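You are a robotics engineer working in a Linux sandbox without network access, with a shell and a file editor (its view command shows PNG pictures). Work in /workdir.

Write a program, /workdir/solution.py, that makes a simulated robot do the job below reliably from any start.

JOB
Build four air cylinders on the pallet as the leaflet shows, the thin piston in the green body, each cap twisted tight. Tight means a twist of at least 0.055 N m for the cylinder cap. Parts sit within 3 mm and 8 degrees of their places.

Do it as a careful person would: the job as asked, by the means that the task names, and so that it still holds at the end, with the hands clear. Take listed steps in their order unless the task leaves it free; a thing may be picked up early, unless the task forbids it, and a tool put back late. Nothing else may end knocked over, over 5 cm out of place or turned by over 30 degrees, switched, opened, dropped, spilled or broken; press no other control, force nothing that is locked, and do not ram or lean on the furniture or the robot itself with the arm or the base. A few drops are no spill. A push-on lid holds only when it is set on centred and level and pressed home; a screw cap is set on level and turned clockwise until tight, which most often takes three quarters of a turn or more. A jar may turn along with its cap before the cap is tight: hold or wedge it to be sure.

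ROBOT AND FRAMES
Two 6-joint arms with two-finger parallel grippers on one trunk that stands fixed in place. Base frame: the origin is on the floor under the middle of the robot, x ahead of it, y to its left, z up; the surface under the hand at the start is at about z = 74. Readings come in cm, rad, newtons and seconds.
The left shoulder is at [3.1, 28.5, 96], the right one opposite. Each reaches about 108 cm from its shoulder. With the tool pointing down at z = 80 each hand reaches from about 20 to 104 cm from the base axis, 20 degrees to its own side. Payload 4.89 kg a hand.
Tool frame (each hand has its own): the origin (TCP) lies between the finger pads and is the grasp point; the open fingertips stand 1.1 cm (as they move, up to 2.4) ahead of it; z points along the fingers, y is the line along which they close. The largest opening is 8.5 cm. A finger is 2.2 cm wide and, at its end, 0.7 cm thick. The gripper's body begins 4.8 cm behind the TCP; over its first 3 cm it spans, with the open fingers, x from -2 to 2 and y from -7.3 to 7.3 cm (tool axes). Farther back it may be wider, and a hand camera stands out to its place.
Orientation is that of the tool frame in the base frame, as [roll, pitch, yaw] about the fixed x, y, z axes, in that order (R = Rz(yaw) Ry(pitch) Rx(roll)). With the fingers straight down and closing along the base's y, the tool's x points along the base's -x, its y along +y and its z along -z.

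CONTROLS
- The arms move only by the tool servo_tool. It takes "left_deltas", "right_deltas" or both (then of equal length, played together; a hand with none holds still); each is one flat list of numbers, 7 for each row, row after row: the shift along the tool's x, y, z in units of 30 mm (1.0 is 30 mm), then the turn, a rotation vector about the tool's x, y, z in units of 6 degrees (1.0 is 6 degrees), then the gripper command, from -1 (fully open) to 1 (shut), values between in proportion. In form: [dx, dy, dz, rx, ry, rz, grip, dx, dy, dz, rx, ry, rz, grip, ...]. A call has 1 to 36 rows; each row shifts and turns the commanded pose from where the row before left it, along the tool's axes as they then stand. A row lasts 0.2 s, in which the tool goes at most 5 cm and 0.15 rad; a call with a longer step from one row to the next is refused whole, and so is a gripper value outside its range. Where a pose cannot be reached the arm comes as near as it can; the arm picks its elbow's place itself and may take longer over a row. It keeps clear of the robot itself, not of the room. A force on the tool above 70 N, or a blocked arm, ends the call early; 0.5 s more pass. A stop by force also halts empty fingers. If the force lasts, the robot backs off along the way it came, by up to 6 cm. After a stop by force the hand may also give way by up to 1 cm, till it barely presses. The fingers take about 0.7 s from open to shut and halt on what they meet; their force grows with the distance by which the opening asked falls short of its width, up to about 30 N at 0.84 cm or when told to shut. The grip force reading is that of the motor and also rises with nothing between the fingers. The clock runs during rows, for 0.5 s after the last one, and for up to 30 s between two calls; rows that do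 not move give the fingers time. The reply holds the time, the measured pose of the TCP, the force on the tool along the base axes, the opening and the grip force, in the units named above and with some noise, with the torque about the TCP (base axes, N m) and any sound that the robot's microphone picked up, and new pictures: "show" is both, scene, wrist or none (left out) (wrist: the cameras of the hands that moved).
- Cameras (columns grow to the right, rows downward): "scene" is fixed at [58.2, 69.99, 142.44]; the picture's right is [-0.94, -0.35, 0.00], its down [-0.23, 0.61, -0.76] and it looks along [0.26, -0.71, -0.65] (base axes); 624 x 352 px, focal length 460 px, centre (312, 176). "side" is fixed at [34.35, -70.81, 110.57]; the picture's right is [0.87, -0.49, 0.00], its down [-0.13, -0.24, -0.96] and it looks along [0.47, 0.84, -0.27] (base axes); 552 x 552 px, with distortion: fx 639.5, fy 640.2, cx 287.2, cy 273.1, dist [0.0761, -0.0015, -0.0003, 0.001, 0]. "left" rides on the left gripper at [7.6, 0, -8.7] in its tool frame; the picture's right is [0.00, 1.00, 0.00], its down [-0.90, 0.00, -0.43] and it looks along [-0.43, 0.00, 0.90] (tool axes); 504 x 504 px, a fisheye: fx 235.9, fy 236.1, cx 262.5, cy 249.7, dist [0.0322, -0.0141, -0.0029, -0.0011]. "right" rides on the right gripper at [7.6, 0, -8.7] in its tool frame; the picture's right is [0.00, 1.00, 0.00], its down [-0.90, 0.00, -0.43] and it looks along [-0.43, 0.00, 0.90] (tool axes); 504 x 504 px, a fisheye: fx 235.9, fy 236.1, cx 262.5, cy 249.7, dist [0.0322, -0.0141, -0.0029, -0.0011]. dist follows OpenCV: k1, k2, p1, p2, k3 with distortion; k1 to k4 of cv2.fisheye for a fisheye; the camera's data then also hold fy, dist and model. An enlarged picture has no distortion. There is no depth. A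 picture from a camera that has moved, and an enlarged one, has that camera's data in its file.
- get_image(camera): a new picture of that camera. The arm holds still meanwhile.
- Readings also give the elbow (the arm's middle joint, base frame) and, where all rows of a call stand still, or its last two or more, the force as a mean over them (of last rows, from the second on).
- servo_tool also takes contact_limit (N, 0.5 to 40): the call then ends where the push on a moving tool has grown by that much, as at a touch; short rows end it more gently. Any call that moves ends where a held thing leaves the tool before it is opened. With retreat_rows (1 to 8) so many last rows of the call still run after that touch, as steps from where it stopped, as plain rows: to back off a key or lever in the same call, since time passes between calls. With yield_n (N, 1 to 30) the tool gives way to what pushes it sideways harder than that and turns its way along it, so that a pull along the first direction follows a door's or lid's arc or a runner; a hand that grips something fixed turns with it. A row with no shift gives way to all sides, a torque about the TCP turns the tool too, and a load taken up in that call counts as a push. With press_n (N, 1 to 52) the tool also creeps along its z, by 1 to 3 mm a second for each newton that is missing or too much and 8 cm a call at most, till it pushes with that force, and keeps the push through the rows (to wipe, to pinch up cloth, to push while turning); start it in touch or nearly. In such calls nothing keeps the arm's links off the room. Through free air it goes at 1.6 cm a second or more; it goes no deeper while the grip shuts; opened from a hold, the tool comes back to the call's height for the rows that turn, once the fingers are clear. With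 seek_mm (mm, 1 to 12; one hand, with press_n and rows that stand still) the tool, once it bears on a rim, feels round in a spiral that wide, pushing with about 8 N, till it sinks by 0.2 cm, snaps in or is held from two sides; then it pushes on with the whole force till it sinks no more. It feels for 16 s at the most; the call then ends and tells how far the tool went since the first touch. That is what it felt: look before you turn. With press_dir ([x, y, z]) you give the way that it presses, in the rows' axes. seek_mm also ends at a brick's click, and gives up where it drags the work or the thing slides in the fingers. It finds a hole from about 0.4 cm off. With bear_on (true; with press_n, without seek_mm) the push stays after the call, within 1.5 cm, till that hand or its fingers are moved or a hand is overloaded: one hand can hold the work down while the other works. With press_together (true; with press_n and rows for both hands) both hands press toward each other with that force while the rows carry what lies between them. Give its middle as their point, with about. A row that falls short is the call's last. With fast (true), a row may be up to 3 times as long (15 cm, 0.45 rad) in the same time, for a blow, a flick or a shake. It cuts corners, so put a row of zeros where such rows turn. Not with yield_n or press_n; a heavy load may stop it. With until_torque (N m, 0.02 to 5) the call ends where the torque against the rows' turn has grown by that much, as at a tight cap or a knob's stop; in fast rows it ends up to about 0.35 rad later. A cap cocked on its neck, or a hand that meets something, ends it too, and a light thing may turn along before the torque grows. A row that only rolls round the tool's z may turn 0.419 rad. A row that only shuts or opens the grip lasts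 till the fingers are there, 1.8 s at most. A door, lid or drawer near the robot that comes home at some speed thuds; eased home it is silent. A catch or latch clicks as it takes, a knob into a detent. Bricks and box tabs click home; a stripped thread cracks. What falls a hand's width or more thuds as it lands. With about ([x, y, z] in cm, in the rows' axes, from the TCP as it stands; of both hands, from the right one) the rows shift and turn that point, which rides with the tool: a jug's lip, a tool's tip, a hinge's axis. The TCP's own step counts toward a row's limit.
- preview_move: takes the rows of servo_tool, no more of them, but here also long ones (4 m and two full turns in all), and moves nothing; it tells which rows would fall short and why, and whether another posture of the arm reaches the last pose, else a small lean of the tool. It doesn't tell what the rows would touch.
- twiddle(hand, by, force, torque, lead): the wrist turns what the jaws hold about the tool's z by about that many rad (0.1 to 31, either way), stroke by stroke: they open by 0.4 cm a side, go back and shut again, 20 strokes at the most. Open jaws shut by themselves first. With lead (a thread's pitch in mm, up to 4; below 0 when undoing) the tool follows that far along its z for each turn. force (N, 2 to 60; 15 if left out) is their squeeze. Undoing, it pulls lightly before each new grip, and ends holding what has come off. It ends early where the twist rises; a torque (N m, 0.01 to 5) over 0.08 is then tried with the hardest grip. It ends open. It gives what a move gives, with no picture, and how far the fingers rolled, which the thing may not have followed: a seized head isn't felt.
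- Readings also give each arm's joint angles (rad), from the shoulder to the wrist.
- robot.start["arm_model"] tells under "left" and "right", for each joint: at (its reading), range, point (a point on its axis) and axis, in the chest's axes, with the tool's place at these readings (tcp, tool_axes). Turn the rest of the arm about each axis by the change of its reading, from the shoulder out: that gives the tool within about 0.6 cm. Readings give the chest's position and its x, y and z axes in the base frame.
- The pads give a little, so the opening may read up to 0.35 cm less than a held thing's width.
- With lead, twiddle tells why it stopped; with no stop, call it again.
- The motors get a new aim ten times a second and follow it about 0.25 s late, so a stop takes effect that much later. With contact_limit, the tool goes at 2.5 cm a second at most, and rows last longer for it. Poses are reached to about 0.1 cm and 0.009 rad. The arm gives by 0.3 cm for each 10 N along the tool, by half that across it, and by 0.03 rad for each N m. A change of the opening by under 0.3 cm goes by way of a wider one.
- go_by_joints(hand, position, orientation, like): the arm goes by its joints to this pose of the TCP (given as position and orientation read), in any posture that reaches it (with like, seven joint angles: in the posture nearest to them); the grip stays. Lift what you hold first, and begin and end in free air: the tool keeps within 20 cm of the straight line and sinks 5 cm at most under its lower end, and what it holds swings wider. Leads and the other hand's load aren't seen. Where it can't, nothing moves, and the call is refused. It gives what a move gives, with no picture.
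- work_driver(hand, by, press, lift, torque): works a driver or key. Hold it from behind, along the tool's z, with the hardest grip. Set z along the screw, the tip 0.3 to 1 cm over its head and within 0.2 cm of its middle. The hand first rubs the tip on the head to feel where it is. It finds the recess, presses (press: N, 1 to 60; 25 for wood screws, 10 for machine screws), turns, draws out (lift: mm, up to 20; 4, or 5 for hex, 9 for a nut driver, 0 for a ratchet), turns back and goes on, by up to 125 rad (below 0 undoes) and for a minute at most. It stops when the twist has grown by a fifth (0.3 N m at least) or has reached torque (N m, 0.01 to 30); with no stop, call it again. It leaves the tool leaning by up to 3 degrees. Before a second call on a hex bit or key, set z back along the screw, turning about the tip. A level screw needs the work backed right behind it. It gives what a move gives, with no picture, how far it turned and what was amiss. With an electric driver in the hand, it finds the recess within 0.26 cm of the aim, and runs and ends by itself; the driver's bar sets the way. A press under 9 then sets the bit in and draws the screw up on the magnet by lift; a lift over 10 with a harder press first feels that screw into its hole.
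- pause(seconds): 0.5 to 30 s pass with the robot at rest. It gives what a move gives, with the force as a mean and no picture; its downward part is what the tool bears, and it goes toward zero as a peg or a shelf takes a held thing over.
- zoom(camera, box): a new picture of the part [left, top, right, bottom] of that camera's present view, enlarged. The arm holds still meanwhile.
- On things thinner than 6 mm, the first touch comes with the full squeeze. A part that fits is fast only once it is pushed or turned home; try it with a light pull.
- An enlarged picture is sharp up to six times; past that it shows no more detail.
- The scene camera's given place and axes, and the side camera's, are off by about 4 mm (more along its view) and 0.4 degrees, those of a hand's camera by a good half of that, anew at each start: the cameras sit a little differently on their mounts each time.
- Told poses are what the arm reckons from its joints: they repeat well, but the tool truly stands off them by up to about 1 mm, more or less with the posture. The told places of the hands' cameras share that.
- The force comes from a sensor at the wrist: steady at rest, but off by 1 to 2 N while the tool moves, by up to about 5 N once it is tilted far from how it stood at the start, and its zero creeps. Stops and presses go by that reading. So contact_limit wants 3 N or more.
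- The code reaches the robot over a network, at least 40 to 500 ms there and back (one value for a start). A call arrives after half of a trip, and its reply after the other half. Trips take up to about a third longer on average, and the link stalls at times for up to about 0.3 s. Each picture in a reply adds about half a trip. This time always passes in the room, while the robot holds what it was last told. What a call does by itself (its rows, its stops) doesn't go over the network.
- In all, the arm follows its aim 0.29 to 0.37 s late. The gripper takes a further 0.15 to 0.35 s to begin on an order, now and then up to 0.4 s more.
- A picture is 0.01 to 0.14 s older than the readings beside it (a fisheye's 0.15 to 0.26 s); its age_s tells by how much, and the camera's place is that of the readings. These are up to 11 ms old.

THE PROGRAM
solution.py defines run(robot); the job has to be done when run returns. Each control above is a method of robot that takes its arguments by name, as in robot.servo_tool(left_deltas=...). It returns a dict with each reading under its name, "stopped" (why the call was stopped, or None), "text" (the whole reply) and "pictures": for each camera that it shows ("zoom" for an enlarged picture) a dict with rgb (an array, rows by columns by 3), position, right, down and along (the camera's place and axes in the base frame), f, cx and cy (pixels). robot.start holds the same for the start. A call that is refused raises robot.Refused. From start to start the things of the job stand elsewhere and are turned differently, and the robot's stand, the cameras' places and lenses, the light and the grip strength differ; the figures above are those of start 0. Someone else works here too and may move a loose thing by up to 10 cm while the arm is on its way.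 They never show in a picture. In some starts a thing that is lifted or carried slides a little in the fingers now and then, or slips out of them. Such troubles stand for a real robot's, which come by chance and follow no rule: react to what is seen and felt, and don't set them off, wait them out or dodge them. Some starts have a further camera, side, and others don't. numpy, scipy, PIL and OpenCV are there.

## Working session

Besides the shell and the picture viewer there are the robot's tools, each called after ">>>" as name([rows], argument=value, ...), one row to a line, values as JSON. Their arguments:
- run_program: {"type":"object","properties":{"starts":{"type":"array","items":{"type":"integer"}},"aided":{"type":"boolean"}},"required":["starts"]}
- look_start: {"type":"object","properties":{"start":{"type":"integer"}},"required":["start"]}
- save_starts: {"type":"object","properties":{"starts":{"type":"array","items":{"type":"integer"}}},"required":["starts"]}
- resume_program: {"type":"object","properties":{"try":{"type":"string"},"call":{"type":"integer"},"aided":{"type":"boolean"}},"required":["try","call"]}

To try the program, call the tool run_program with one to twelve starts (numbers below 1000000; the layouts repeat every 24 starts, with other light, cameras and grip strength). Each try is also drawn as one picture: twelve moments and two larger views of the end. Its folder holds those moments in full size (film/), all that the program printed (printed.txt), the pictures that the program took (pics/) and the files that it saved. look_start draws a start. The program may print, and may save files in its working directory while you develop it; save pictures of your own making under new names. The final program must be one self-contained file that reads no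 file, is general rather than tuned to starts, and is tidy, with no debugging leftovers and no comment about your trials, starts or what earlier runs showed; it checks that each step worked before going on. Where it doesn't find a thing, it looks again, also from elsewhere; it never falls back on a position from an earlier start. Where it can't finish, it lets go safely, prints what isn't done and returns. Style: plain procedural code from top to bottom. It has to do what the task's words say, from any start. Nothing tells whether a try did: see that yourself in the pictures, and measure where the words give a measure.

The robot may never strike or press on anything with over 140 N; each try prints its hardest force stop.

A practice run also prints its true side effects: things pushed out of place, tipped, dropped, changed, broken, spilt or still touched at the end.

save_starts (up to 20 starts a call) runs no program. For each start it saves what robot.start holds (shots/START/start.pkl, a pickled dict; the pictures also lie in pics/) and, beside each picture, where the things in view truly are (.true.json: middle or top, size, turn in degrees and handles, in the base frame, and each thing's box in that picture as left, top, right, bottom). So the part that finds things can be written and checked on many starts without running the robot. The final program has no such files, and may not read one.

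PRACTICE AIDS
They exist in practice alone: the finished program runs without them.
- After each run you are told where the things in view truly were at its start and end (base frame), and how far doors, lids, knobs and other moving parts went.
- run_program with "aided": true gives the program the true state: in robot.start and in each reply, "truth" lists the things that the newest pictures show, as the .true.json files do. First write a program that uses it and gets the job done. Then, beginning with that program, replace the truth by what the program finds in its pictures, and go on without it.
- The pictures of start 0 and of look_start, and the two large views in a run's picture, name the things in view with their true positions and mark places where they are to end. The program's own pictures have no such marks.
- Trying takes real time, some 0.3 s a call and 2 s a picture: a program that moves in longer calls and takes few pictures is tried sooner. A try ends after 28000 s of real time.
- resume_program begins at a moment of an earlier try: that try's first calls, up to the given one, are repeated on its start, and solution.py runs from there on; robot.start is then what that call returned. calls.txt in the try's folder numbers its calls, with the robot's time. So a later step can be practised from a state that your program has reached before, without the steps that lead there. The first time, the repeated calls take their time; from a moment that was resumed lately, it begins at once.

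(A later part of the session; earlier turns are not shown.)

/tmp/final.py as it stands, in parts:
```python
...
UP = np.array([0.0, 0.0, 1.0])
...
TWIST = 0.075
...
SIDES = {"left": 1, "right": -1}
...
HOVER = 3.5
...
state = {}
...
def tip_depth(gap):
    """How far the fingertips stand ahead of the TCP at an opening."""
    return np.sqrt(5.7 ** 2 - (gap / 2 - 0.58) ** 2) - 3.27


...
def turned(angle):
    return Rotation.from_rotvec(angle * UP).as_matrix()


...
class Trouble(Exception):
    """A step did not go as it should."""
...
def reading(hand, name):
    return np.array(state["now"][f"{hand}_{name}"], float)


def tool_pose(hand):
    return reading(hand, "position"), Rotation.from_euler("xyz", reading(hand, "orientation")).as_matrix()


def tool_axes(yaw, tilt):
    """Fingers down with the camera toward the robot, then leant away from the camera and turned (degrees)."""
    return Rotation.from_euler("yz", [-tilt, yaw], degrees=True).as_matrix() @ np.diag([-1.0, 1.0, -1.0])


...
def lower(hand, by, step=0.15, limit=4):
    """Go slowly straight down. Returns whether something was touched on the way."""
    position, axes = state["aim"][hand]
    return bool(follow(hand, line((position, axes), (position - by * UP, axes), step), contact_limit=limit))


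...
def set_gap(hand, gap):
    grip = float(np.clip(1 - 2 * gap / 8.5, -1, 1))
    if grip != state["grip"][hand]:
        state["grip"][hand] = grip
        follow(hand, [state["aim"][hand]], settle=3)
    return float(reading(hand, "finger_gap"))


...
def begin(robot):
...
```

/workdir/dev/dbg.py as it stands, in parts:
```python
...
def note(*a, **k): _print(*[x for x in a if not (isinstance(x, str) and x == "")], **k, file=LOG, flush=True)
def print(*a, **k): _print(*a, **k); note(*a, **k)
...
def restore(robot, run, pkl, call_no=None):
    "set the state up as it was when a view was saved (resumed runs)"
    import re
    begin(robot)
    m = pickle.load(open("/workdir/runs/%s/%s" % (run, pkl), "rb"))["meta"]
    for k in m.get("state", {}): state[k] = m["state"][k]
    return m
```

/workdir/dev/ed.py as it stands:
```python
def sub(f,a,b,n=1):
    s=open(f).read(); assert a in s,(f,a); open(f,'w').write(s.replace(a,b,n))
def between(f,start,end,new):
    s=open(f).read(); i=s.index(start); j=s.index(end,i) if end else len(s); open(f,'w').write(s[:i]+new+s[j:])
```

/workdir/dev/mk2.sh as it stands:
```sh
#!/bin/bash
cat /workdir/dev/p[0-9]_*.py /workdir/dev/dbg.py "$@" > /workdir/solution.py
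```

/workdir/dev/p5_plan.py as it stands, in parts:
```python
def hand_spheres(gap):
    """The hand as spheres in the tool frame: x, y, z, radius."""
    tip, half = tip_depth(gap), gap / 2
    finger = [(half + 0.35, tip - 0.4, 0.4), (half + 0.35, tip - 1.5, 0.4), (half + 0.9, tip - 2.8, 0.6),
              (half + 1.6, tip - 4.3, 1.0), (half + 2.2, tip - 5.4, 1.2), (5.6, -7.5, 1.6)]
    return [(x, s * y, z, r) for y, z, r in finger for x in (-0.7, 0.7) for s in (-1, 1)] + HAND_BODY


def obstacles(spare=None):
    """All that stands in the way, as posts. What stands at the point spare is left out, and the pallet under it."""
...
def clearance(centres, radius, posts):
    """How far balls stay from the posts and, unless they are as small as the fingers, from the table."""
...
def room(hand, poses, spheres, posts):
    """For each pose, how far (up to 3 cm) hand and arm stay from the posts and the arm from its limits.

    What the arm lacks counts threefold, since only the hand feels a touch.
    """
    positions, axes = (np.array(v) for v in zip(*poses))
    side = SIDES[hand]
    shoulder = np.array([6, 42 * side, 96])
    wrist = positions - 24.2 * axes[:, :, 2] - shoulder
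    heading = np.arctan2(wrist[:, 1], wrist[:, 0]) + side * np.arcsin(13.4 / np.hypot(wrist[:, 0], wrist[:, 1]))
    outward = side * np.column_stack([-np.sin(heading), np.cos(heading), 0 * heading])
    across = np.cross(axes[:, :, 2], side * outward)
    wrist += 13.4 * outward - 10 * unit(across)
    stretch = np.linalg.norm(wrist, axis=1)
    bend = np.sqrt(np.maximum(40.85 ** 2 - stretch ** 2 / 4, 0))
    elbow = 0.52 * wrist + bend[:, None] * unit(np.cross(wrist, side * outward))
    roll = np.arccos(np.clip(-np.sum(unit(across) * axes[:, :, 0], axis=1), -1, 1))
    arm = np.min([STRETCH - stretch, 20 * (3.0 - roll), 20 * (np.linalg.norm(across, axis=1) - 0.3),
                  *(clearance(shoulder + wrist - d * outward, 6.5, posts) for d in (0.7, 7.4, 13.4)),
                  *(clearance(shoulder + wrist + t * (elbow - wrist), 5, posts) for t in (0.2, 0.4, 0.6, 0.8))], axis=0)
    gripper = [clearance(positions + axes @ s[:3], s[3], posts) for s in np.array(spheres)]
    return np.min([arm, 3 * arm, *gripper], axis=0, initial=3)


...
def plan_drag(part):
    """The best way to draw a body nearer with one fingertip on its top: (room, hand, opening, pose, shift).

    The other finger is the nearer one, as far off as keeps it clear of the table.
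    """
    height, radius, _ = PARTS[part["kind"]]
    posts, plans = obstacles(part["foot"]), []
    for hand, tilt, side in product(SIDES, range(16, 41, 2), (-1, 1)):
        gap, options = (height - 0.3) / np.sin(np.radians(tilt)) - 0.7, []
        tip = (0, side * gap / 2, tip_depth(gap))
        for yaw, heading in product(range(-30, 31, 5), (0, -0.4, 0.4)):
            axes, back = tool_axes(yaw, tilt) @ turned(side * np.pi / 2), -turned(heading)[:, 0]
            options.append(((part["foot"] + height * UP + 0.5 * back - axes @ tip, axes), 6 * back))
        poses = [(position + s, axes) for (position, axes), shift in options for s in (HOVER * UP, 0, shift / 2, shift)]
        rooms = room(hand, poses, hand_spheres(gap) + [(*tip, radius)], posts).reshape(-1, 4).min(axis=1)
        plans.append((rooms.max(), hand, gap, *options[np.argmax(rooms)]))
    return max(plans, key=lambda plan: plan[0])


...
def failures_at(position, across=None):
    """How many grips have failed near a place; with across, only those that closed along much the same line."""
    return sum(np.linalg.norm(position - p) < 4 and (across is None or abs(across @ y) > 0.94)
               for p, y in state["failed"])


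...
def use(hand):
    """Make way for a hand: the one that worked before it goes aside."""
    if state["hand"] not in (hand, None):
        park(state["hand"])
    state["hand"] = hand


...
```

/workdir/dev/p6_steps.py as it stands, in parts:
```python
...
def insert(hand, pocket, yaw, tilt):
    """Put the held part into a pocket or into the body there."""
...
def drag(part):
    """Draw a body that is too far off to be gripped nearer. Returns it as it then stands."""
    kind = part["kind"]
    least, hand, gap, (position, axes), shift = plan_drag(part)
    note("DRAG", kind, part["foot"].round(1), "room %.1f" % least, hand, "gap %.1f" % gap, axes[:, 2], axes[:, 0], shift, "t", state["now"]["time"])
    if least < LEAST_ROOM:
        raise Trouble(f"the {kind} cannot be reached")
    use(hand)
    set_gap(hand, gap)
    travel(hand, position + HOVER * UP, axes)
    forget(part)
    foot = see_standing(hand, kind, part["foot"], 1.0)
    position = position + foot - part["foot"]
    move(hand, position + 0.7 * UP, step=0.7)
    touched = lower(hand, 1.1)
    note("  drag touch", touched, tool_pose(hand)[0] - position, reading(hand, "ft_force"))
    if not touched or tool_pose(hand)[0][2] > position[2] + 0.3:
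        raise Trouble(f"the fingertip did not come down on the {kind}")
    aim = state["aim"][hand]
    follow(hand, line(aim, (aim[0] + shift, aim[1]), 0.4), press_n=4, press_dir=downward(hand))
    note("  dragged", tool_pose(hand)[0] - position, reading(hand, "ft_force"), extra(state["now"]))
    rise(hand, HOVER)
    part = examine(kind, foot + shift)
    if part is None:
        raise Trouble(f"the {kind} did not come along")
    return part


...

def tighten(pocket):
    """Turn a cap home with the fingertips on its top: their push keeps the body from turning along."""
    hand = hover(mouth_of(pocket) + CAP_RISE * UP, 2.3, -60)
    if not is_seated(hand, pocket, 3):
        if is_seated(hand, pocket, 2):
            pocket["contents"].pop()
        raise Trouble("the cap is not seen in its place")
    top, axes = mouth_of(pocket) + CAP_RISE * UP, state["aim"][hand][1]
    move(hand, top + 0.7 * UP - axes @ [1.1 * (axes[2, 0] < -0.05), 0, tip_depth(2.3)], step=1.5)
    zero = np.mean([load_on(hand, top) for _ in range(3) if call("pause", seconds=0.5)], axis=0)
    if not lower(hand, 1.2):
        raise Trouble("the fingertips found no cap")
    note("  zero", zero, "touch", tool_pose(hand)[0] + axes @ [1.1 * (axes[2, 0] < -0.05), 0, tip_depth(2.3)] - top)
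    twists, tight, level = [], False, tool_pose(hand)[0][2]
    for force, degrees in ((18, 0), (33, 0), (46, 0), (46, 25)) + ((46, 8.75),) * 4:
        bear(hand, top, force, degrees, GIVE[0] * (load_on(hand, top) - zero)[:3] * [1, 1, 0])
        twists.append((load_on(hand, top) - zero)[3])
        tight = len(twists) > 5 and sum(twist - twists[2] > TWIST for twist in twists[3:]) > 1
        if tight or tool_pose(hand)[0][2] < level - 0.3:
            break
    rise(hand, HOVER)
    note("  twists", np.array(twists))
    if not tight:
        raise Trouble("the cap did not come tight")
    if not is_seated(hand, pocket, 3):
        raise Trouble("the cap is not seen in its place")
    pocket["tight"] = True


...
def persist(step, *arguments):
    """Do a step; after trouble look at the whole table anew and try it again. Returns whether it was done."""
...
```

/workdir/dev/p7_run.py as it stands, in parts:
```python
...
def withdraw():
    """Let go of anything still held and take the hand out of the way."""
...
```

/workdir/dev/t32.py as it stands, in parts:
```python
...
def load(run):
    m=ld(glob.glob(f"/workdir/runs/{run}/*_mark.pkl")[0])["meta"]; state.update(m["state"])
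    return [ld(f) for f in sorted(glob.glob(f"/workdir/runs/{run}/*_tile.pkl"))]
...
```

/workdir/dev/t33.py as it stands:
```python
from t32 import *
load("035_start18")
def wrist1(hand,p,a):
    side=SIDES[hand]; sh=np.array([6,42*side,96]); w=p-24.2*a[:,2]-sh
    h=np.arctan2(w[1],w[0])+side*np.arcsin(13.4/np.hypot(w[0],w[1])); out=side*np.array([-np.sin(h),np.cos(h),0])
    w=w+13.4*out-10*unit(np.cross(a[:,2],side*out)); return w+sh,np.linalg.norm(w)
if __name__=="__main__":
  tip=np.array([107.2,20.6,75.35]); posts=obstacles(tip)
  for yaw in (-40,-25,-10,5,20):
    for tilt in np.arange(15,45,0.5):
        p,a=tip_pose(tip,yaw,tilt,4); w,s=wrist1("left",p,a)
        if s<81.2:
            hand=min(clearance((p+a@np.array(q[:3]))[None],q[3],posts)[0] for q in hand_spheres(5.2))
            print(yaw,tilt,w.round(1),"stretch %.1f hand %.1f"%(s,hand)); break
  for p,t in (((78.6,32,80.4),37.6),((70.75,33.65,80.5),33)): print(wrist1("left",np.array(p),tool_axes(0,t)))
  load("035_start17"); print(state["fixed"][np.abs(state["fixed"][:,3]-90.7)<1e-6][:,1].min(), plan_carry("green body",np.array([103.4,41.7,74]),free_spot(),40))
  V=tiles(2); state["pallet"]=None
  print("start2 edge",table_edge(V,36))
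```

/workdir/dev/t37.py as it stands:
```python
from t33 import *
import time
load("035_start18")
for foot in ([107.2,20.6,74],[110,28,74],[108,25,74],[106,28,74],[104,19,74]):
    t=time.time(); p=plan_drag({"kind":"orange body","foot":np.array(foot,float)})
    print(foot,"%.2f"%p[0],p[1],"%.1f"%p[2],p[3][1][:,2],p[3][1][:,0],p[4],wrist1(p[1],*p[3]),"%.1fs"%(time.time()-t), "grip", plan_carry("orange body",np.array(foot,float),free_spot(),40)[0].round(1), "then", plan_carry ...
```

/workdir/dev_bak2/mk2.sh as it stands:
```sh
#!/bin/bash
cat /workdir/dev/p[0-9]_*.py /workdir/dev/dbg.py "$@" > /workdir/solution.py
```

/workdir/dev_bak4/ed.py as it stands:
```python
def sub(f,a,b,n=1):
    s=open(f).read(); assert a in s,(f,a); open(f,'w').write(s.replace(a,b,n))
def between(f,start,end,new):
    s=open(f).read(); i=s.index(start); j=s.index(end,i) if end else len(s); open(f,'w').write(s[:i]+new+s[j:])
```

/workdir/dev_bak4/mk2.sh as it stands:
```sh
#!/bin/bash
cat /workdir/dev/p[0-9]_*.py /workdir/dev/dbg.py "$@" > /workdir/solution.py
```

View /workdir/m.png

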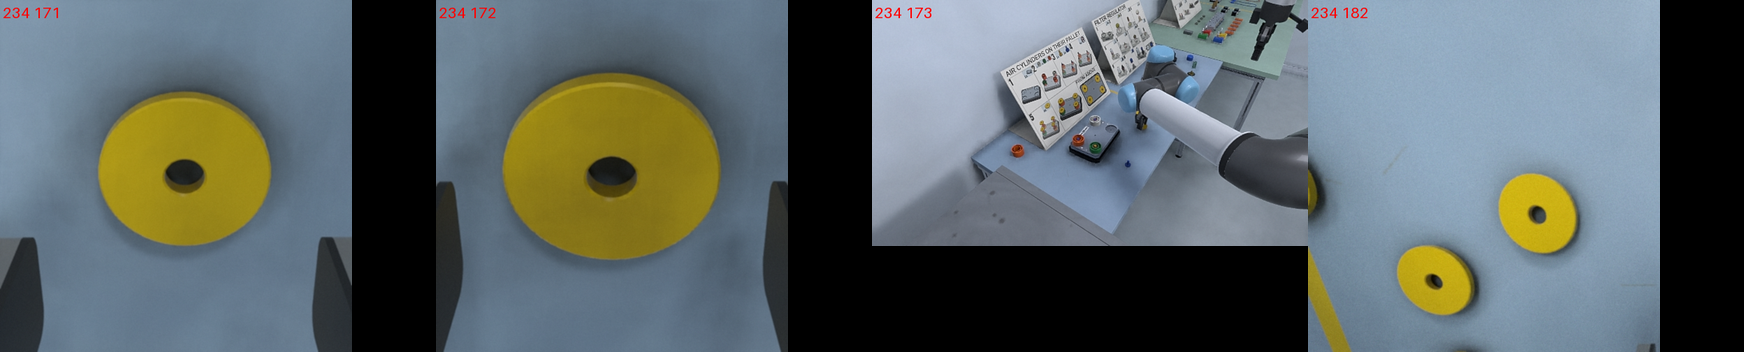

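```bash
cd /workdir && python3 - <<'EOF'
import sys; sys.path.insert(0,"dev")
from ed import sub
sub("dev/p5_plan.py","6.5, posts) for d in (0.7, 7.4, 13.4))","6.2, posts) for d in (-0.5, 6.5, 13.4))")
sub("dev/p6_steps.py",'''    twists, tight, level = [], False, tool_pose(hand)[0][2]
''','''    twists, level = [], tool_pose(hand)[0][2]
''')
sub("dev/p6_steps.py",'''        tight = len(twists) > 5 and sum(twist - twists[2] > TWIST for twist in twists[3:]) > 1
        if tight or tool_pose(hand)[0][2] < level - 0.3:
            break
''','''        hard_turns = sum(twist - twists[2] > TWIST for twist in twists[3:])
        if hard_turns > 2 or tool_pose(hand)[0][2] < level - 0.3:
            break
''')
sub("dev/p6_steps.py","    if not tight:\n","    if hard_turns < 2:\n")
EOF
cat > dev/t38.py <<'EOF'
from t33 import *
load("035_start18")
foot=np.array([107.2,20.6,74]); posts=obstacles(foot)
for near in (0.5,0.9):
 res=[]
 for tilt,side in product(range(16,47,2),(-1,1)):
    gap=2.2/np.sin(np.radians(tilt))-0.7; tip=(0,side*gap/2,tip_depth(gap))
    for yaw in range(-45,46,5):
        a=tool_axes(yaw,tilt)@turned(side*np.pi/2); p=foot+2.5*UP+[-near,0,0]-a@tip
        poses=[(p+s,a) for s in (HOVER*UP,0,np.array([-3,0,0]),np.array([-6,0,0]))]
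        arm=room("left",poses,[(0,0,-15,0.1)],posts).min()
        hand=min((clearance(np.array([q+a@np.array(s[:3]) for q,_ in poses]),s[3],posts).min(),s[:3]) for s in hand_spheres(gap))
        res.append((min(arm,hand[0]),arm,hand[0],tilt,yaw,side,np.round(hand[1],1),*wrist1("left",p,a)))
 for sel in (lambda r:r[4]<=5, lambda r:r[4]>5):
    for r in sorted(filter(sel,res),key=lambda r:-r[0])[:4]: print(near,"room %.2f arm %.2f hand %.2f tilt %d yaw %d side %d"%r[:6],r[6],r[7].round(1),"%.1f"%r[8])
EOF
cd dev && python3 t38.py
```

```text
0.5 room -0.27 arm -0.27 hand 2.59 tilt 20 yaw -20 side -1 [ 0.7  5.1 -3.4] [86.9 38.4 96.8] 81.0
0.5 room -0.27 arm -0.27 hand 0.90 tilt 20 yaw -20 side 1 [ 7.6  0.  -9.5] [86.9 38.4 96.8] 81.0
0.5 room -0.30 arm -0.30 hand 2.87 tilt 20 yaw -25 side -1 [ 0.7 -5.6 -7.5] [87.1 39.2 96.9] 81.2
0.5 room -0.30 arm -0.30 hand 0.63 tilt 20 yaw -25 side 1 [ 7.6  0.  -9.5] [87.1 39.2 96.9] 81.2
0.5 room -0.49 arm 0.13 hand -0.49 tilt 46 yaw 30 side 1 [-0.7 -3.4 -3. ] [84.4 25.4 88. ] 80.6
0.5 room -0.51 arm 0.30 hand -0.51 tilt 44 yaw 30 side 1 [-0.7 -3.4 -3. ] [84.7 25.7 88.9] 80.7
0.5 room -0.52 arm 0.36 hand -0.52 tilt 42 yaw 30 side 1 [-0.7 -3.5 -3. ] [85.  26.  89.8] 80.8
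0.5 room -0.53 arm 0.18 hand -0.53 tilt 40 yaw 30 side 1 [-0.7 -3.6 -3. ] [85.3 26.3 90.6] 81.0
0.9 room 0.09 arm 0.09 hand 1.66 tilt 18 yaw -15 side -1 [ 0.7  4.8 -2.5] [86.8 37.4 97.2] 81.0
0.9 room 0.09 arm 0.09 hand 1.28 tilt 18 yaw -15 side 1 [ 7.6  0.  -9.5] [86.8 37.4 97.2] 81.0
0.9 room 0.09 arm 0.09 hand 1.19 tilt 18 yaw -10 side -1 [ 0.7  4.8 -2.5] [86.8 36.5 97.1] 81.0
0.9 room 0.09 arm 0.09 hand 1.19 tilt 18 yaw -10 side 1 [-0.7 -4.8 -2.5] [86.8 36.5 97.1] 81.0
0.9 room -0.29 arm 0.11 hand -0.29 tilt 36 yaw 30 side 1 [-0.7 -3.7 -3. ] [85.6 27.  92.3] 81.1
0.9 room -0.32 arm 0.33 hand -0.32 tilt 38 yaw 30 side 1 [-0.7 -3.6 -3. ] [85.2 26.6 91.5] 80.8
0.9 room -0.33 arm 0.56 hand -0.33 tilt 40 yaw 30 side 1 [-0.7 -3.6 -3. ] [84.9 26.3 90.6] 80.6
0.9 room -0.34 arm 0.63 hand -0.34 tilt 42 yaw 30 side 1 [-0.7 -3.5 -3. ] [84.6 26.  89.8] 80.5
```

```bash
cd /workdir && python3 - <<'EOF'
import sys; sys.path.insert(0,"dev")
from ed import sub
sub("dev/p5_plan.py","product(SIDES, range(16, 41, 2), (-1, 1))","product(SIDES, range(16, 41), (-1, 1))")
sub("dev/p5_plan.py","+ 0.5 * back - axes @ tip","+ 0.7 * back - axes @ tip")
sub("dev/p5_plan.py",'''        plans.append((rooms.max(), hand, gap, *options[np.argmax(rooms)]))
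    return max(plans, key=lambda plan: plan[0])
''','''        plans += [(left, hand, gap, *option) for left, option in zip(rooms, options)]
    return max(plans, key=lambda plan: plan[0] - 0.5 * failures_at(plan[3][0], plan[3][1][:, 1]))
''')
sub("dev/p6_steps.py",'''        raise Trouble(f"the {kind} cannot be reached")
    use(hand)
    set_gap(hand, gap)
''','''        raise Trouble(f"the {kind} cannot be reached")
    state["failed"].append((position, axes[:, 1]))
    use(hand)
    set_gap(hand, gap)
''')
EOF
cd dev && python3 t37.py; cd ..; cat > dev/e24.py <<'EOF'
def run(robot):
    begin(robot)
    if persist(prepare):
        pocket=[p for p in state["pockets"] if p["wanted"][0]=="orange body"][1]
        persist(build, pocket, 0)
    withdraw()
_choose=choose_part
def choose_part(kind):
    return max([p for p in state["parts"] if p["kind"]==kind], key=lambda p:p["foot"][0])
EOF
dev/mk2.sh dev/e24.py
```

```text
[107.2, 20.6, 74] 0.08 left 6.1 [ 0.314 -0.084 -0.946] [-0.259 -0.966 -0.   ] [-5.526  2.337 -0.   ] (array([86.838, 37.696, 96.978]), np.float64(80.95800502049627)) 3.5s grip -5.0 then (np.float64(1.0022278125738495), 'left', np.float64(17.5), np.int64(-35), np.int64(0))
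[110, 28, 74] -2.10 left 5.2 [ 0.362 -0.097 -0.927] [-0.259 -0.966 -0.   ] [-6. -0. -0.] (array([87.781, 44.3  , 96.273]), np.float64(81.81410828969993)) 5.1s grip -7.4 then (np.float64(-0.3773441951843699), 'left', np.float64(20.0), np.int64(20), np.int64(0))
[108, 25, 74] 0.11 left 6.1 [ 0.314 -0.084 -0.946] [-0.259 -0.966 -0.   ] [-6. -0. -0.] (array([86.944, 41.408, 97.009]), np.float64(80.95292603025189)) 3.9s grip -5.0 then (np.float64(0.7484910898217576), 'left', np.float64(17.5), np.int64(-20), np.int64(0))
[106, 28, 74] 0.50 left 7.3 [ 0.275  0.024 -0.961] [ 0.087 -0.996 -0.   ] [-5.526 -2.337 -0.   ] (array([85.457, 40.395, 97.496]), np.float64(79.48732108532512)) 4.5s grip -1.7 then (np.float64(1.4233299366768248), 'left', np.float64(15.0), np.int64(15), np.int64(0))
[104, 19, 74] 0.50 left 7.3 [ 0.239 -0.138 -0.961] [-0.5   -0.866 -0.   ] [-6. -0. -0.] (array([85.098, 38.152, 97.767]), np.float64(79.21103043767258)) 3.5s grip -1.3 then (1.5, 'left', np.float64(12.5), np.int64(-30), np.int64(0))
```

>>> run_program(starts=[18,234,42])

```text
start 18: the program ran to its end; ended at 184 s after 63 calls; force stops 0; side effects: none; picture: runs/040_start18/film.png
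truly, at the start (base frame, cm): assembly pallet middle [88.0, 1.9, 76.0], turned 4.0 degrees; wide-bore cylinder body middle [107.2, 20.6, 75.2], turned 70.0 degrees; wide piston middle [78.1, 10.0, 75.0], turned 125.0 degrees; coil spring middle [92.1, -32.2, 74.7], turned -10.0 degrees; narrow-bore cylinder body middle [73.3, 25.0, 75.1], turned -159.0 degrees; thin piston middle [86.0, -11.8, 75.0], turned 43.0 degrees; wide-bore cylinder body middle [88.7, 19.0, 75.2], turned -166.0 degrees; wide piston middle [73.6, 4.1, 75.0], turned 109.0 degrees; coil spring middle [90.1, -15.9, 74.7], turned -91.0 degrees; wide-bore cylinder body middle [82.3, 17.1, 75.2], turned -173.0 degrees; wide piston middle [69.4, 7.8, 75.0], turned 139.0 degrees; coil spring middle [71.3, -20.2, 74.7], turned 50.0 degrees; cylinder cap middle [88.2, -21.6, 74.4], turned -170.0 degrees; cylinder cap middle [81.7, -21.7, 74.4], turned -2.0 degrees; cylinder cap middle [76.3, -28.7, 74.4], turned -125.0 degrees; cylinder cap middle [78.0, -14.8, 74.4], turned 53.0 degrees
truly, at the end (base frame, cm): assembly pallet middle [88.0, 1.9, 76.0], turned 4.0 degrees; wide-bore cylinder body middle [85.1, -4.1, 78.7], turned 96.0 degrees; wide piston middle [78.1, 10.0, 75.0], turned 125.0 degrees; coil spring middle [92.1, -32.2, 74.7], turned -10.0 degrees; narrow-bore cylinder body middle [73.3, 25.0, 75.1], turned -159.0 degrees; thin piston middle [86.0, -11.8, 75.0], turned 43.0 degrees; wide-bore cylinder body middle [88.7, 19.0, 75.2], turned -166.0 degrees; wide piston middle [73.6, 4.1, 75.0], turned 109.0 degrees; coil spring middle [90.1, -15.9, 74.7], turned -91.0 degrees; wide-bore cylinder body middle [82.3, 17.1, 75.2], turned -173.0 degrees; wide piston middle [69.4,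 7.8, 75.0], turned 139.0 degrees; coil spring middle [71.3, -20.2, 74.7], turned 50.0 degrees; cylinder cap middle [88.2, -21.6, 74.4], turned -170.0 degrees; cylinder cap middle [81.7, -21.7, 74.4], turned -2.0 degrees; cylinder cap middle [76.3, -28.7, 74.4], turned -125.0 degrees; cylinder cap middle [78.0, -14.8, 74.4], turned 53.0 degrees

start 234: the program ran to its end; ended at 997 s after 249 calls; force stops 0; side effects: none; picture: runs/040_start234/film.png
truly, at the start (base frame, cm): assembly pallet middle [88.0, 1.8, 76.0], turned 4.0 degrees; wide-bore cylinder body middle [107.2, 20.6, 75.2], turned 70.0 degrees; wide piston middle [78.1, 10.0, 75.0], turned 125.0 degrees; coil spring middle [92.1, -32.3, 74.7], turned -10.0 degrees; narrow-bore cylinder body middle [73.3, 25.0, 75.1], turned -159.0 degrees; thin piston middle [86.0, -11.8, 75.0], turned 43.0 degrees; coil spring middle [83.7, 22.0, 74.7], turned -88.0 degrees; wide-bore cylinder body middle [88.7, 19.0, 75.2], turned -166.0 degrees; wide piston middle [73.6, 4.1, 75.0], turned 109.0 degrees; coil spring middle [90.1, -15.9, 74.7], turned -91.0 degrees; wide-bore cylinder body middle [82.3, 17.1, 75.2], turned -173.0 degrees; wide piston middle [69.5, 7.8, 75.0], turned 139.0 degrees; coil spring middle [71.3, -20.2, 74.7], turned 50.0 degrees; cylinder cap middle [88.2, -21.6, 74.4], turned -170.0 degrees; cylinder cap middle [81.7, -21.7, 74.4], turned -2.0 degrees; cylinder cap middle [76.3, -28.7, 74.4], turned -125.0 degrees
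truly, at the end (base frame, cm): assembly pallet middle [88.0, 1.8, 76.0], turned 4.0 degrees; wide-bore cylinder body middle [107.6, 20.5, 75.2], turned 70.0 degrees; wide piston middle [78.1, 10.0, 75.0], turned 125.0 degrees; coil spring middle [92.1, -32.3, 74.7], turned -10.0 degrees; narrow-bore cylinder body middle [73.3, 25.0, 75.1], turned -159.0 degrees; thin piston middle [86.0, -11.8, 75.0], turned 43.0 degrees; coil spring middle [83.7, 22.0, 74.7], turned -88.0 degrees; wide-bore cylinder body middle [88.7, 19.0, 75.2], turned -166.0 degrees; wide piston middle [73.6, 4.1, 75.0], turned 109.0 degrees; coil spring middle [90.1, -15.9, 74.7], turned -91.0 degrees; wide-bore cylinder body middle [82.3, 17.1, 75.2], turned -173.0 degrees; wide piston middle [69.5, 7.8, 75.0], turned 139.0 degrees; coil spring middle [71.3, -20.2, 74.7], turned 50.0 degrees; cylinder cap middle [88.2, -21.6, 74.4], turned -170.0 degrees; cylinder cap middle [81.7, -21.7, 74.4], turned -2.0 degrees; cylinder cap middle [76.3, -28.7, 74.4], turned -125.0 degrees
Trouble: the fingertip did not come down on the orange body.
Trouble: the fingertip did not come down on the orange body.
Trouble: the fingertip did not come down on the orange body.
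Trouble: the fingertip did not come down on the orange body.
Trouble: the fingertip did not come down on the orange body.
Trouble: the fingertip did not come down on the orange body.
Trouble: the fingertip did not come down on the orange body.
Trouble: the fingertip did not come down on the orange body.

start 42: the program ran to its end; ended at 199 s after 63 calls; force stops 0; side effects: none; picture: runs/040_start42/film.png
truly, at the start (base frame, cm): assembly pallet middle [88.0, 1.8, 76.0], turned 4.0 degrees; wide-bore cylinder body middle [107.2, 20.6, 75.2], turned 70.0 degrees; wide piston middle [78.1, 10.0, 75.0], turned 125.0 degrees; coil spring middle [92.1, -32.3, 74.7], turned -10.0 degrees; narrow-bore cylinder body middle [73.3, 25.0, 75.1], turned -159.0 degrees; thin piston middle [86.0, -11.8, 75.0], turned 43.0 degrees; coil spring middle [83.7, 22.0, 74.7], turned -88.0 degrees; wide-bore cylinder body middle [88.7, 19.0, 75.2], turned -166.0 degrees; wide piston middle [73.6, 4.1, 75.0], turned 109.0 degrees; coil spring middle [90.1, -15.9, 74.7], turned -91.0 degrees; wide-bore cylinder body middle [82.3, 17.1, 75.2], turned -173.0 degrees; wide piston middle [69.5, 7.8, 75.0], turned 139.0 degrees; coil spring middle [71.3, -20.2, 74.7], turned 50.0 degrees; cylinder cap middle [88.2, -21.6, 74.4], turned -170.0 degrees; cylinder cap middle [81.7, -21.7, 74.4], turned -2.0 degrees; cylinder cap middle [76.3, -28.7, 74.4], turned -125.0 degrees
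truly, at the end (base frame, cm): assembly pallet middle [88.0, 1.8, 76.0], turned 4.0 degrees; wide-bore cylinder body middle [85.2, -4.2, 78.7], turned 100.0 degrees; wide piston middle [78.1, 10.0, 75.0], turned 125.0 degrees; coil spring middle [92.1, -32.3, 74.7], turned -10.0 degrees; narrow-bore cylinder body middle [73.3, 25.0, 75.1], turned -159.0 degrees; thin piston middle [86.0, -11.8, 75.0], turned 43.0 degrees; coil spring middle [83.7, 22.0, 74.7], turned -88.0 degrees; wide-bore cylinder body middle [88.7, 19.0, 75.2], turned -166.0 degrees; wide piston middle [73.6, 4.1, 75.0], turned 109.0 degrees; coil spring middle [90.1, -15.9, 74.7], turned -91.0 degrees; wide-bore cylinder body middle [82.3, 17.1, 75.2], turned -173.0 degrees; wide piston middle [69.5, 7.8, 75.0], turned 139.0 degrees; coil spring middle [71.3, -20.2, 74.7], turned 50.0 degrees; cylinder cap middle [88.2, -21.6, 74.4], turned -170.0 degrees; cylinder cap middle [81.7, -21.7, 74.4], turned -2.0 degrees; cylinder cap middle [76.3, -28.7, 74.4], turned -125.0 degrees
```

```bash
cd /workdir && for s in 18 42 234; do echo == $s; grep -E "calib|DRAG|see orange|drag|ADD|EXAM" runs/040_start$s/log.txt | sed 's/  */ /g; s/left joints allow.*//' | cut -c1-170; done
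```

```text
== 18
calib left [ 0.1 0.088 -0.225] 0.9423076923076923
calib right [-0.011 -0.059 0.088] 0.9294871794871795
ADD orange body [107.5 20.7] -> [85.2 -4.2] room -5.5 left tilt 25.0 yaws -15 0 via [72.125 -3.233 74. ] t 44.5
DRAG orange body [107.5 20.7 74. ] room -0.2 left gap 5.7 [ 0.321 -0.117 -0.94 ] [-0.342 -0.94 -0. ] [-5.526 2.337 -0. ] t 44.5
#9 see orange body [107.284 20.614 74.071] 0.81
 drag touch True [ 0.079 -0.066 -0.013] [0.3 0.1 1.3]
 dragged [-5.321 2.284 -0.093] [ 1.9 -1.4 6.1] 
#10 #11 #12 ribs 0.932EXAMINE orange body [101.8 23. 74. ] [102.15 22.94 75.33] [-0.02 0.01 1. ] 0.96
ADD orange body [102.2 22.9] -> [85.2 -4.2] room 0.9 left tilt 17.5 yaws -25 0 via None t 128.6
#13 see orange body [102.112 22.936 74.08 ] 0.84
#14 see orange body [102.116 22.932 74.071] 0.71
== 42
calib left [0.129 0.286 0.341] 0.9455128205128205
calib right [-0.01 0.211 -0.483] 0.9839743589743589
ADD orange body [107.3 20.5] -> [85.1 -4.2] room -5.2 left tilt 25.0 yaws -15 0 via [72.037 -3.222 74. ] t 50.4
DRAG orange body [107.3 20.5 74. ] room -0.1 left gap 6.1 [ 0.314 -0.084 -0.946] [-0.259 -0.966 -0. ] [-5.526 2.337 -0. ] t 50.4
#9 see orange body [107.239 20.552 73.983] 0.84
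 drag touch True [ 0.082 0.006 -0.159] [ 1.1 -0.1 0.9]
 dragged [-5.308 2.246 -0.249] [ 2.6 -0.6 6. ] 
#10 #11 #12 ribs 0.979EXAMINE orange body [101.7 22.9 74. ] [102.03 22.71 75.19] [-0.01 -0. 1. ] 0.86
ADD orange body [102. 22.7] -> [85.1 -4.2] room 0.8 left tilt 17.5 yaws -30 0 via None t 139.0
#13 see orange body [102.036 22.728 73.968] 0.78
#14 see orange body [102.056 22.746 73.976] 0.75
== 234
calib left [-0.237 0.147 0.398] 0.9294871794871795
calib right [ 0.129 0.054 -0.036] 1.0
ADD orange body [107.2 20.6] -> [85.1 -4.1] room -5.0 left tilt 25.0 yaws -20 0 via [71.999 -3.112 74. ] t 57.2
DRAG orange body [107.2 20.6 74. ] room 0.1 left gap 6.1 [ 0.314 -0.084 -0.946] [-0.259 -0.966 -0. ] [-5.526 2.337 -0. ] t 57.2
#9 see orange body [107.188 20.627 73.934] 0.87
 drag touch False [ 0.083 -0.009 -0.279] [-0.6 -0.4 2.4]
#19 #20 #21 ribs 0.889EXAMINE orange body [107.1 20.6 74. ] [107.28 20.64 75.13] [ 0.01 -0.01 1. ] 0.96
ADD orange body [107.3 20.7] -> [85.1 -4.2] room -5.2 left tilt 25.0 yaws -20 0 via [71.981 -3.14 74. ] t 195.5
DRAG orange body [107.3 20.7 73.9] room -0.4 left gap 3.0 [ 0.509 0.294 -0.809] [-0.5 0.866 -0. ] [-6. -0. -0.] t 195.5
#22 see orange body [107.246 20.644 73.878] 0.81
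 drag touch False [ 0.077 -0.038 -0.298] [-0.7 0.7 3.4]
#32 #33 #34 ribs 0.883EXAMINE orange body [107.2 20.6 74. ] [107.25 20.66 75.17] [ 0.06 -0.02 1. ] 0.86
ADD orange body [107.2 20.7] -> [85.1 -4.1] room -5.0 left tilt 25.0 yaws -20 0 via [72.009 -3.125 74. ] t 319.0
DRAG orange body [107.2 20.7 73.9] room 0.1 left gap 6.1 [ 0.306 -0.111 -0.946] [-0.342 -0.94 -0. ] [-5.526 2.337 -0. ] t 319.0
#35 see orange body [107.255 20.613 73.892] 0.87
 drag touch False [ 0.035 0.006 -0.269] [-1. -0.7 3.5]
#45 #46 #47 ribs 0.875EXAMINE orange body [107.2 20.6 74. ] [107.36 20.63 75.13] [ 0. -0.01 1. ] 0.97
ADD orange body [107.4 20.6] -> [85.1 -4.2] room -5.4 left tilt 25.0 yaws -20 0 via [71.993 -3.141 74. ] t 442.5
DRAG orange body [107.4 20.6 73.9] room -0.5 left gap 2.7 [ 0.557 0.321 -0.766] [-0.5 0.866 -0. ] [-6. -0. -0.] t 442.5
#48 see orange body [107.303 20.646 73.868] 0.80
 drag touch False [ 0.043 -0.051 -0.295] [-1.1 1.5 4.3]
#58 #59 #60 ribs 0.863EXAMINE orange body [107.2 20.6 74. ] [107.37 20.65 75.17] [-0.06 0.01 1. ] 0.81
ADD orange body [107.4 20.6] -> [85.1 -4.1] room -5.5 left tilt 25.0 yaws -15 0 via [72.003 -3.125 74. ] t 557.2
DRAG orange body [107.4 20.6 73.9] room -0.3 left gap 6.1 [ 0.321 -0.057 -0.946] [-0.174 -0.985 -0. ] [-5.526 2.337 -0. ] t 557.2
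#61 see orange body [107.377 20.632 73.914] 0.86
 drag touch False [ 0.029 -0.018 -0.289] [-1.4 -0.6 3. ]
#71 #72 #73 ribs 0.940EXAMINE orange body [107.4 20.5 74. ] [107.52 20.59 75.06] [ 0. -0. 1.] 0.81
ADD orange body [107.5 20.6] -> [85.1 -4.2] room -5.7 left tilt 25.0 yaws -15 0 via [71.994 -3.156 74. ] t 678.9
DRAG orange body [107.5 20.6 73.8] room -0.6 left gap 2.7 [ 0.557 0.321 -0.766] [-0.5 0.866 -0. ] [-6. -0. -0.] t 678.9
#74 see orange body [107.45 20.64 73.848] 0.78
 drag touch False [ 0.046 -0.055 -0.265] [-2. 1.3 4.4]
#84 #85 #86 ribs 0.755EXAMINE orange body [107.4 20.6 74. ] [107.5 20.6 75.18] [ 0.02 -0.01 1. ] 0.69
ADD orange body [107.5 20.6] -> [85.1 -4.1] room -5.6 left tilt 25.0 yaws -15 0 via [71.978 -3.122 74. ] t 805.9
DRAG orange body [107.5 20.6 73.9] room -0.4 left gap 6.1 [ 0.321 -0.057 -0.946] [-0.174 -0.985 -0. ] [-5.526 2.337 -0. ] t 805.9
#87 see orange body [107.469 20.613 73.889] 0.86
 drag touch False [ 0.048 0.011 -0.259] [-0.9 0.4 2.6]
#97 #98 #99 ribs 0.830EXAMINE orange body [107.4 20.6 74. ] [107.54 20.6 75.16] [ 0.01 -0.01 1. ] 0.80
ADD orange body [107.5 20.6] -> [85.1 -4.1] room -5.7 left tilt 25.0 yaws -15 0 via [71.993 -3.113 74. ] t 932.4
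DRAG orange body [107.5 20.6 73.9] room -0.6 left gap 2.7 [ 0.557 0.321 -0.766] [-0.5 0.866 -0. ] [-6. -0. -0.] t 932.4
#100 see orange body [107.5 20.614 73.878] 0.79
 drag touch False [ 0.056 -0.009 -0.245] [-2.1 1.8 3.6]
```

```bash
cd /workdir && python3 - <<'EOF'
import sys; sys.path.insert(0,"dev")
from ed import sub
sub("dev/p6_steps.py",'''    touched = lower(hand, 1.1)
    note("  drag touch", touched, tool_pose(hand)[0] - position, reading(hand, "ft_force"))
    if not touched or tool_pose(hand)[0][2] > position[2] + 0.3:
        raise Trouble(f"the fingertip did not come down on the {kind}")
''','''    if not lower(hand, 1.6) or tool_pose(hand)[0][2] > position[2] + 0.35:
        note("  drag no touch", tool_pose(hand)[0] - position, reading(hand, "ft_force"))
        raise Trouble(f"the fingertip did not come down on the {kind}")
    note("  drag touch", tool_pose(hand)[0] - position, reading(hand, "ft_force"))
''')
EOF
dev/mk2.sh dev/e24.py
```

```text
(no output)
```

>>> run_program(starts=[234,66])

```text
start 234: the program ran to its end; ended at 227 s after 66 calls; force stops 0; side effects: none; picture: runs/041_start234/film.png
truly, at the start (base frame, cm): assembly pallet middle [88.0, 1.8, 76.0], turned 4.0 degrees; wide-bore cylinder body middle [107.2, 20.6, 75.2], turned 70.0 degrees; wide piston middle [78.1, 10.0, 75.0], turned 125.0 degrees; coil spring middle [92.1, -32.3, 74.7], turned -10.0 degrees; narrow-bore cylinder body middle [73.3, 25.0, 75.1], turned -159.0 degrees; thin piston middle [86.0, -11.8, 75.0], turned 43.0 degrees; coil spring middle [83.7, 22.0, 74.7], turned -88.0 degrees; wide-bore cylinder body middle [88.7, 19.0, 75.2], turned -166.0 degrees; wide piston middle [73.6, 4.1, 75.0], turned 109.0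 degrees; coil spring middle [90.1, -15.9, 74.7], turned -91.0 degrees; wide-bore cylinder body middle [82.3, 17.1, 75.2], turned -173.0 degrees; wide piston middle [69.5, 7.8, 75.0], turned 139.0 degrees; coil spring middle [71.3, -20.2, 74.7], turned 50.0 degrees; cylinder cap middle [88.2, -21.6, 74.4], turned -170.0 degrees; cylinder cap middle [81.7, -21.7, 74.4], turned -2.0 degrees; cylinder cap middle [76.3, -28.7, 74.4], turned -125.0 degrees
truly, at the end (base frame, cm): assembly pallet middle [88.1, 1.8, 76.0], turned 5.0 degrees; wide-bore cylinder body middle [85.3, -4.1, 78.7], turned 101.0 degrees; wide piston middle [78.1, 10.0, 75.0], turned 125.0 degrees; coil spring middle [92.1, -32.3, 74.7], turned -10.0 degrees; narrow-bore cylinder body middle [73.3, 25.0, 75.1], turned -159.0 degrees; thin piston middle [86.0, -11.8, 75.0], turned 43.0 degrees; coil spring middle [83.7, 22.0, 74.7], turned -88.0 degrees; wide-bore cylinder body middle [88.7, 19.0, 75.2], turned -166.0 degrees; wide piston middle [73.6, 4.1, 75.0], turned 109.0 degrees; coil spring middle [90.1, -15.9, 74.7], turned -91.0 degrees; wide-bore cylinder body middle [82.3, 17.1, 75.2], turned -173.0 degrees; wide piston middle [69.5, 7.8, 75.0], turned 139.0 degrees; coil spring middle [71.3, -20.2, 74.7], turned 50.0 degrees; cylinder cap middle [88.2, -21.6, 74.4], turned -170.0 degrees; cylinder cap middle [81.7, -21.7, 74.4], turned -2.0 degrees; cylinder cap middle [76.3, -28.7, 74.4], turned -125.0 degrees

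start 66: the program ran to its end; ended at 188 s after 63 calls; force stops 0; side effects: none; picture: runs/041_start66/film.png
truly, at the start (base frame, cm): assembly pallet middle [88.0, 1.9, 76.0], turned 4.0 degrees; wide-bore cylinder body middle [107.2, 20.6, 75.2], turned 70.0 degrees; wide piston middle [78.1, 10.0, 75.0], turned 125.0 degrees; coil spring middle [92.1, -32.2, 74.7], turned -10.0 degrees; narrow-bore cylinder body middle [73.3, 25.0, 75.1], turned -159.0 degrees; thin piston middle [86.0, -11.8, 75.0], turned 43.0 degrees; coil spring middle [83.7, 22.0, 74.7], turned -88.0 degrees; wide-bore cylinder body middle [88.7, 19.0, 75.2], turned -166.0 degrees; wide piston middle [73.6, 4.1, 75.0], turned 109.0 degrees; coil spring middle [90.1, -15.9, 74.7], turned -91.0 degrees; wide-bore cylinder body middle [82.3, 17.1, 75.2], turned -173.0 degrees; wide piston middle [69.4, 7.8, 75.0], turned 139.0 degrees; coil spring middle [71.3, -20.2, 74.7], turned 50.0 degrees; cylinder cap middle [88.2, -21.6, 74.4], turned -170.0 degrees; cylinder cap middle [81.7, -21.7, 74.4], turned -2.0 degrees; cylinder cap middle [76.3, -28.7, 74.4], turned -125.0 degrees
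truly, at the end (base frame, cm): assembly pallet middle [88.0, 1.9, 76.0], turned 4.0 degrees; wide-bore cylinder body middle [85.1, -4.2, 78.7], turned 94.0 degrees; wide piston middle [78.1, 10.0, 75.0], turned 125.0 degrees; coil spring middle [92.1, -32.2, 74.7], turned -10.0 degrees; narrow-bore cylinder body middle [73.3, 25.0, 75.1], turned -159.0 degrees; thin piston middle [86.0, -11.8, 75.0], turned 43.0 degrees; wide-bore cylinder body middle [88.7, 19.0, 75.2], turned -166.0 degrees; wide piston middle [73.6, 4.1, 75.0], turned 109.0 degrees; coil spring middle [90.1, -15.9, 74.7], turned -91.0 degrees; wide-bore cylinder body middle [82.3, 17.1, 75.2], turned -173.0 degrees; wide piston middle [69.4, 7.8, 75.0], turned 139.0 degrees; coil spring middle [71.3, -20.2, 74.7], turned 50.0 degrees; cylinder cap middle [88.2, -21.6, 74.4], turned -170.0 degrees; cylinder cap middle [81.7, -21.7, 74.4], turned -2.0 degrees; cylinder cap middle [76.3, -28.7, 74.4], turned -125.0 degrees; cylinder cap middle [78.0, -14.8, 74.4], turned 53.0 degrees
```

```bash
cd /workdir && grep -h -E "DRAG|drag" runs/041_start*/log.txt | sed 's/  */ /g; s/left joints allow.*//' | cut -c1-150; python3 - <<'EOF'
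s=open("dev/p6_steps.py").read(); i=s.index("def tighten"); j=s.index("def choose_part")
f=s[i:j].replace("2.3","GAP[0]")
open("dev/e25.py","w").write("GAP=[2.3]\n"+f+'''
def run(robot):
    restore(robot, "039_start228", "120_done.pkl")
    for rep in range(2):
      for pocket in sorted(state["pockets"], key=lambda p: p["place"][1]):
        for g in (2.3, 1.9, 1.5):
            GAP[0] = g; note("GAP", g, pocket["place"].round(0))
            try: tighten(pocket)
            except Trouble as t: note("Trouble", t)
''')
EOF
dev/mk2.sh dev/e25.py
```

```text
DRAG orange body [107.3 20.6 74. ] room 0.1 left gap 6.1 [ 0.314 -0.084 -0.946] [-0.259 -0.966 -0. ] [-5.526 2.337 -0. ] t 57.2
 drag touch [ 0.107 0.045 -0.289] [ 0.4 -1. 1. ]
 dragged [-5.343 2.315 -0.359] [ 1.2 -2.1 6.3] 
DRAG orange body [107.2 20.5 74. ] room 0.1 left gap 6.1 [ 0.314 -0.084 -0.946] [-0.259 -0.966 -0. ] [-5.526 2.337 -0. ] t 46.6
 drag touch [ 0.118 0.082 -0.089] [-0.1 -1. 0. ]
 dragged [-5.372 2.312 -0.129] [ 1.8 -2. 5.9] 
```

>>> resume_program(try="039_start228", call=503)

```text
start 228: the program ran to its end; ended at 1586 s after 409 calls; force stops 0; side effects: none; picture: runs/042_start228/film.png
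truly, at the start (base frame, cm): assembly pallet middle [89.9, -1.7, 76.0], turned 6.0 degrees; wide-bore cylinder body middle [78.4, -11.8, 75.2], turned 2.0 degrees; wide piston middle [70.5, 26.0, 75.0], turned 69.0 degrees; coil spring middle [79.7, 5.1, 74.7], turned 170.0 degrees; narrow-bore cylinder body middle [86.2, 19.4, 75.1], turned -113.0 degrees; thin piston middle [95.1, 27.5, 75.0], turned -5.0 degrees; coil spring middle [86.5, -24.7, 74.7], turned 92.0 degrees; wide-bore cylinder body middle [93.8, 12.7, 75.2], turned 59.0 degrees; wide piston middle [92.1, 21.1, 75.0], turned 147.0 degrees; coil spring middle [76.1, 12.9, 74.7], turned 160.0 degrees; wide-bore cylinder body middle [85.0, 12.2, 75.2], turned 10.0 degrees; wide piston middle [70.5, -8.3, 75.0], turned -50.0 degrees; coil spring middle [69.4, 5.5, 74.7], turned -126.0 degrees; cylinder cap middle [94.4, -29.4, 74.4], turned 146.0 degrees; cylinder cap middle [71.5, -30.9, 74.4], turned -79.0 degrees; cylinder cap middle [91.1, -17.1, 74.4], turned -26.0 degrees
truly, at the end (base frame, cm): assembly pallet middle [90.8, -1.8, 76.0], turned 4.0 degrees; wide-bore cylinder body middle [87.9, -7.8, 78.7], turned 127.0 degrees; wide piston middle [93.8, 4.2, 78.8], turned 133.0 degrees; coil spring middle [94.6, -7.3, 78.9], turned -113.0 degrees; narrow-bore cylinder body middle [87.1, 3.7, 78.6], turned -44.0 degrees; thin piston middle [87.1, 3.8, 78.8], turned -1.0 degrees; coil spring middle [88.0, -7.9, 78.9], turned -139.0 degrees; wide-bore cylinder body middle [94.5, -7.4, 78.7], turned -161.0 degrees; wide piston middle [94.5, -7.3, 78.8], turned -115.0 degrees; coil spring middle [93.8, 4.2, 78.9], turned -101.0 degrees; wide-bore cylinder body middle [93.8, 4.2, 78.7],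 turned 127.0 degrees; wide piston middle [87.9, -7.8, 78.8], turned 83.0 degrees; coil spring middle [87.1, 3.7, 78.9], turned -56.0 degrees; cylinder cap middle [94.5, -7.4, 80.0], turned -89.0 degrees; cylinder cap middle [87.9, -7.8, 80.0], turned 21.0 degrees; cylinder cap middle [87.1, 3.7, 79.7], turned 8.0 degrees
```

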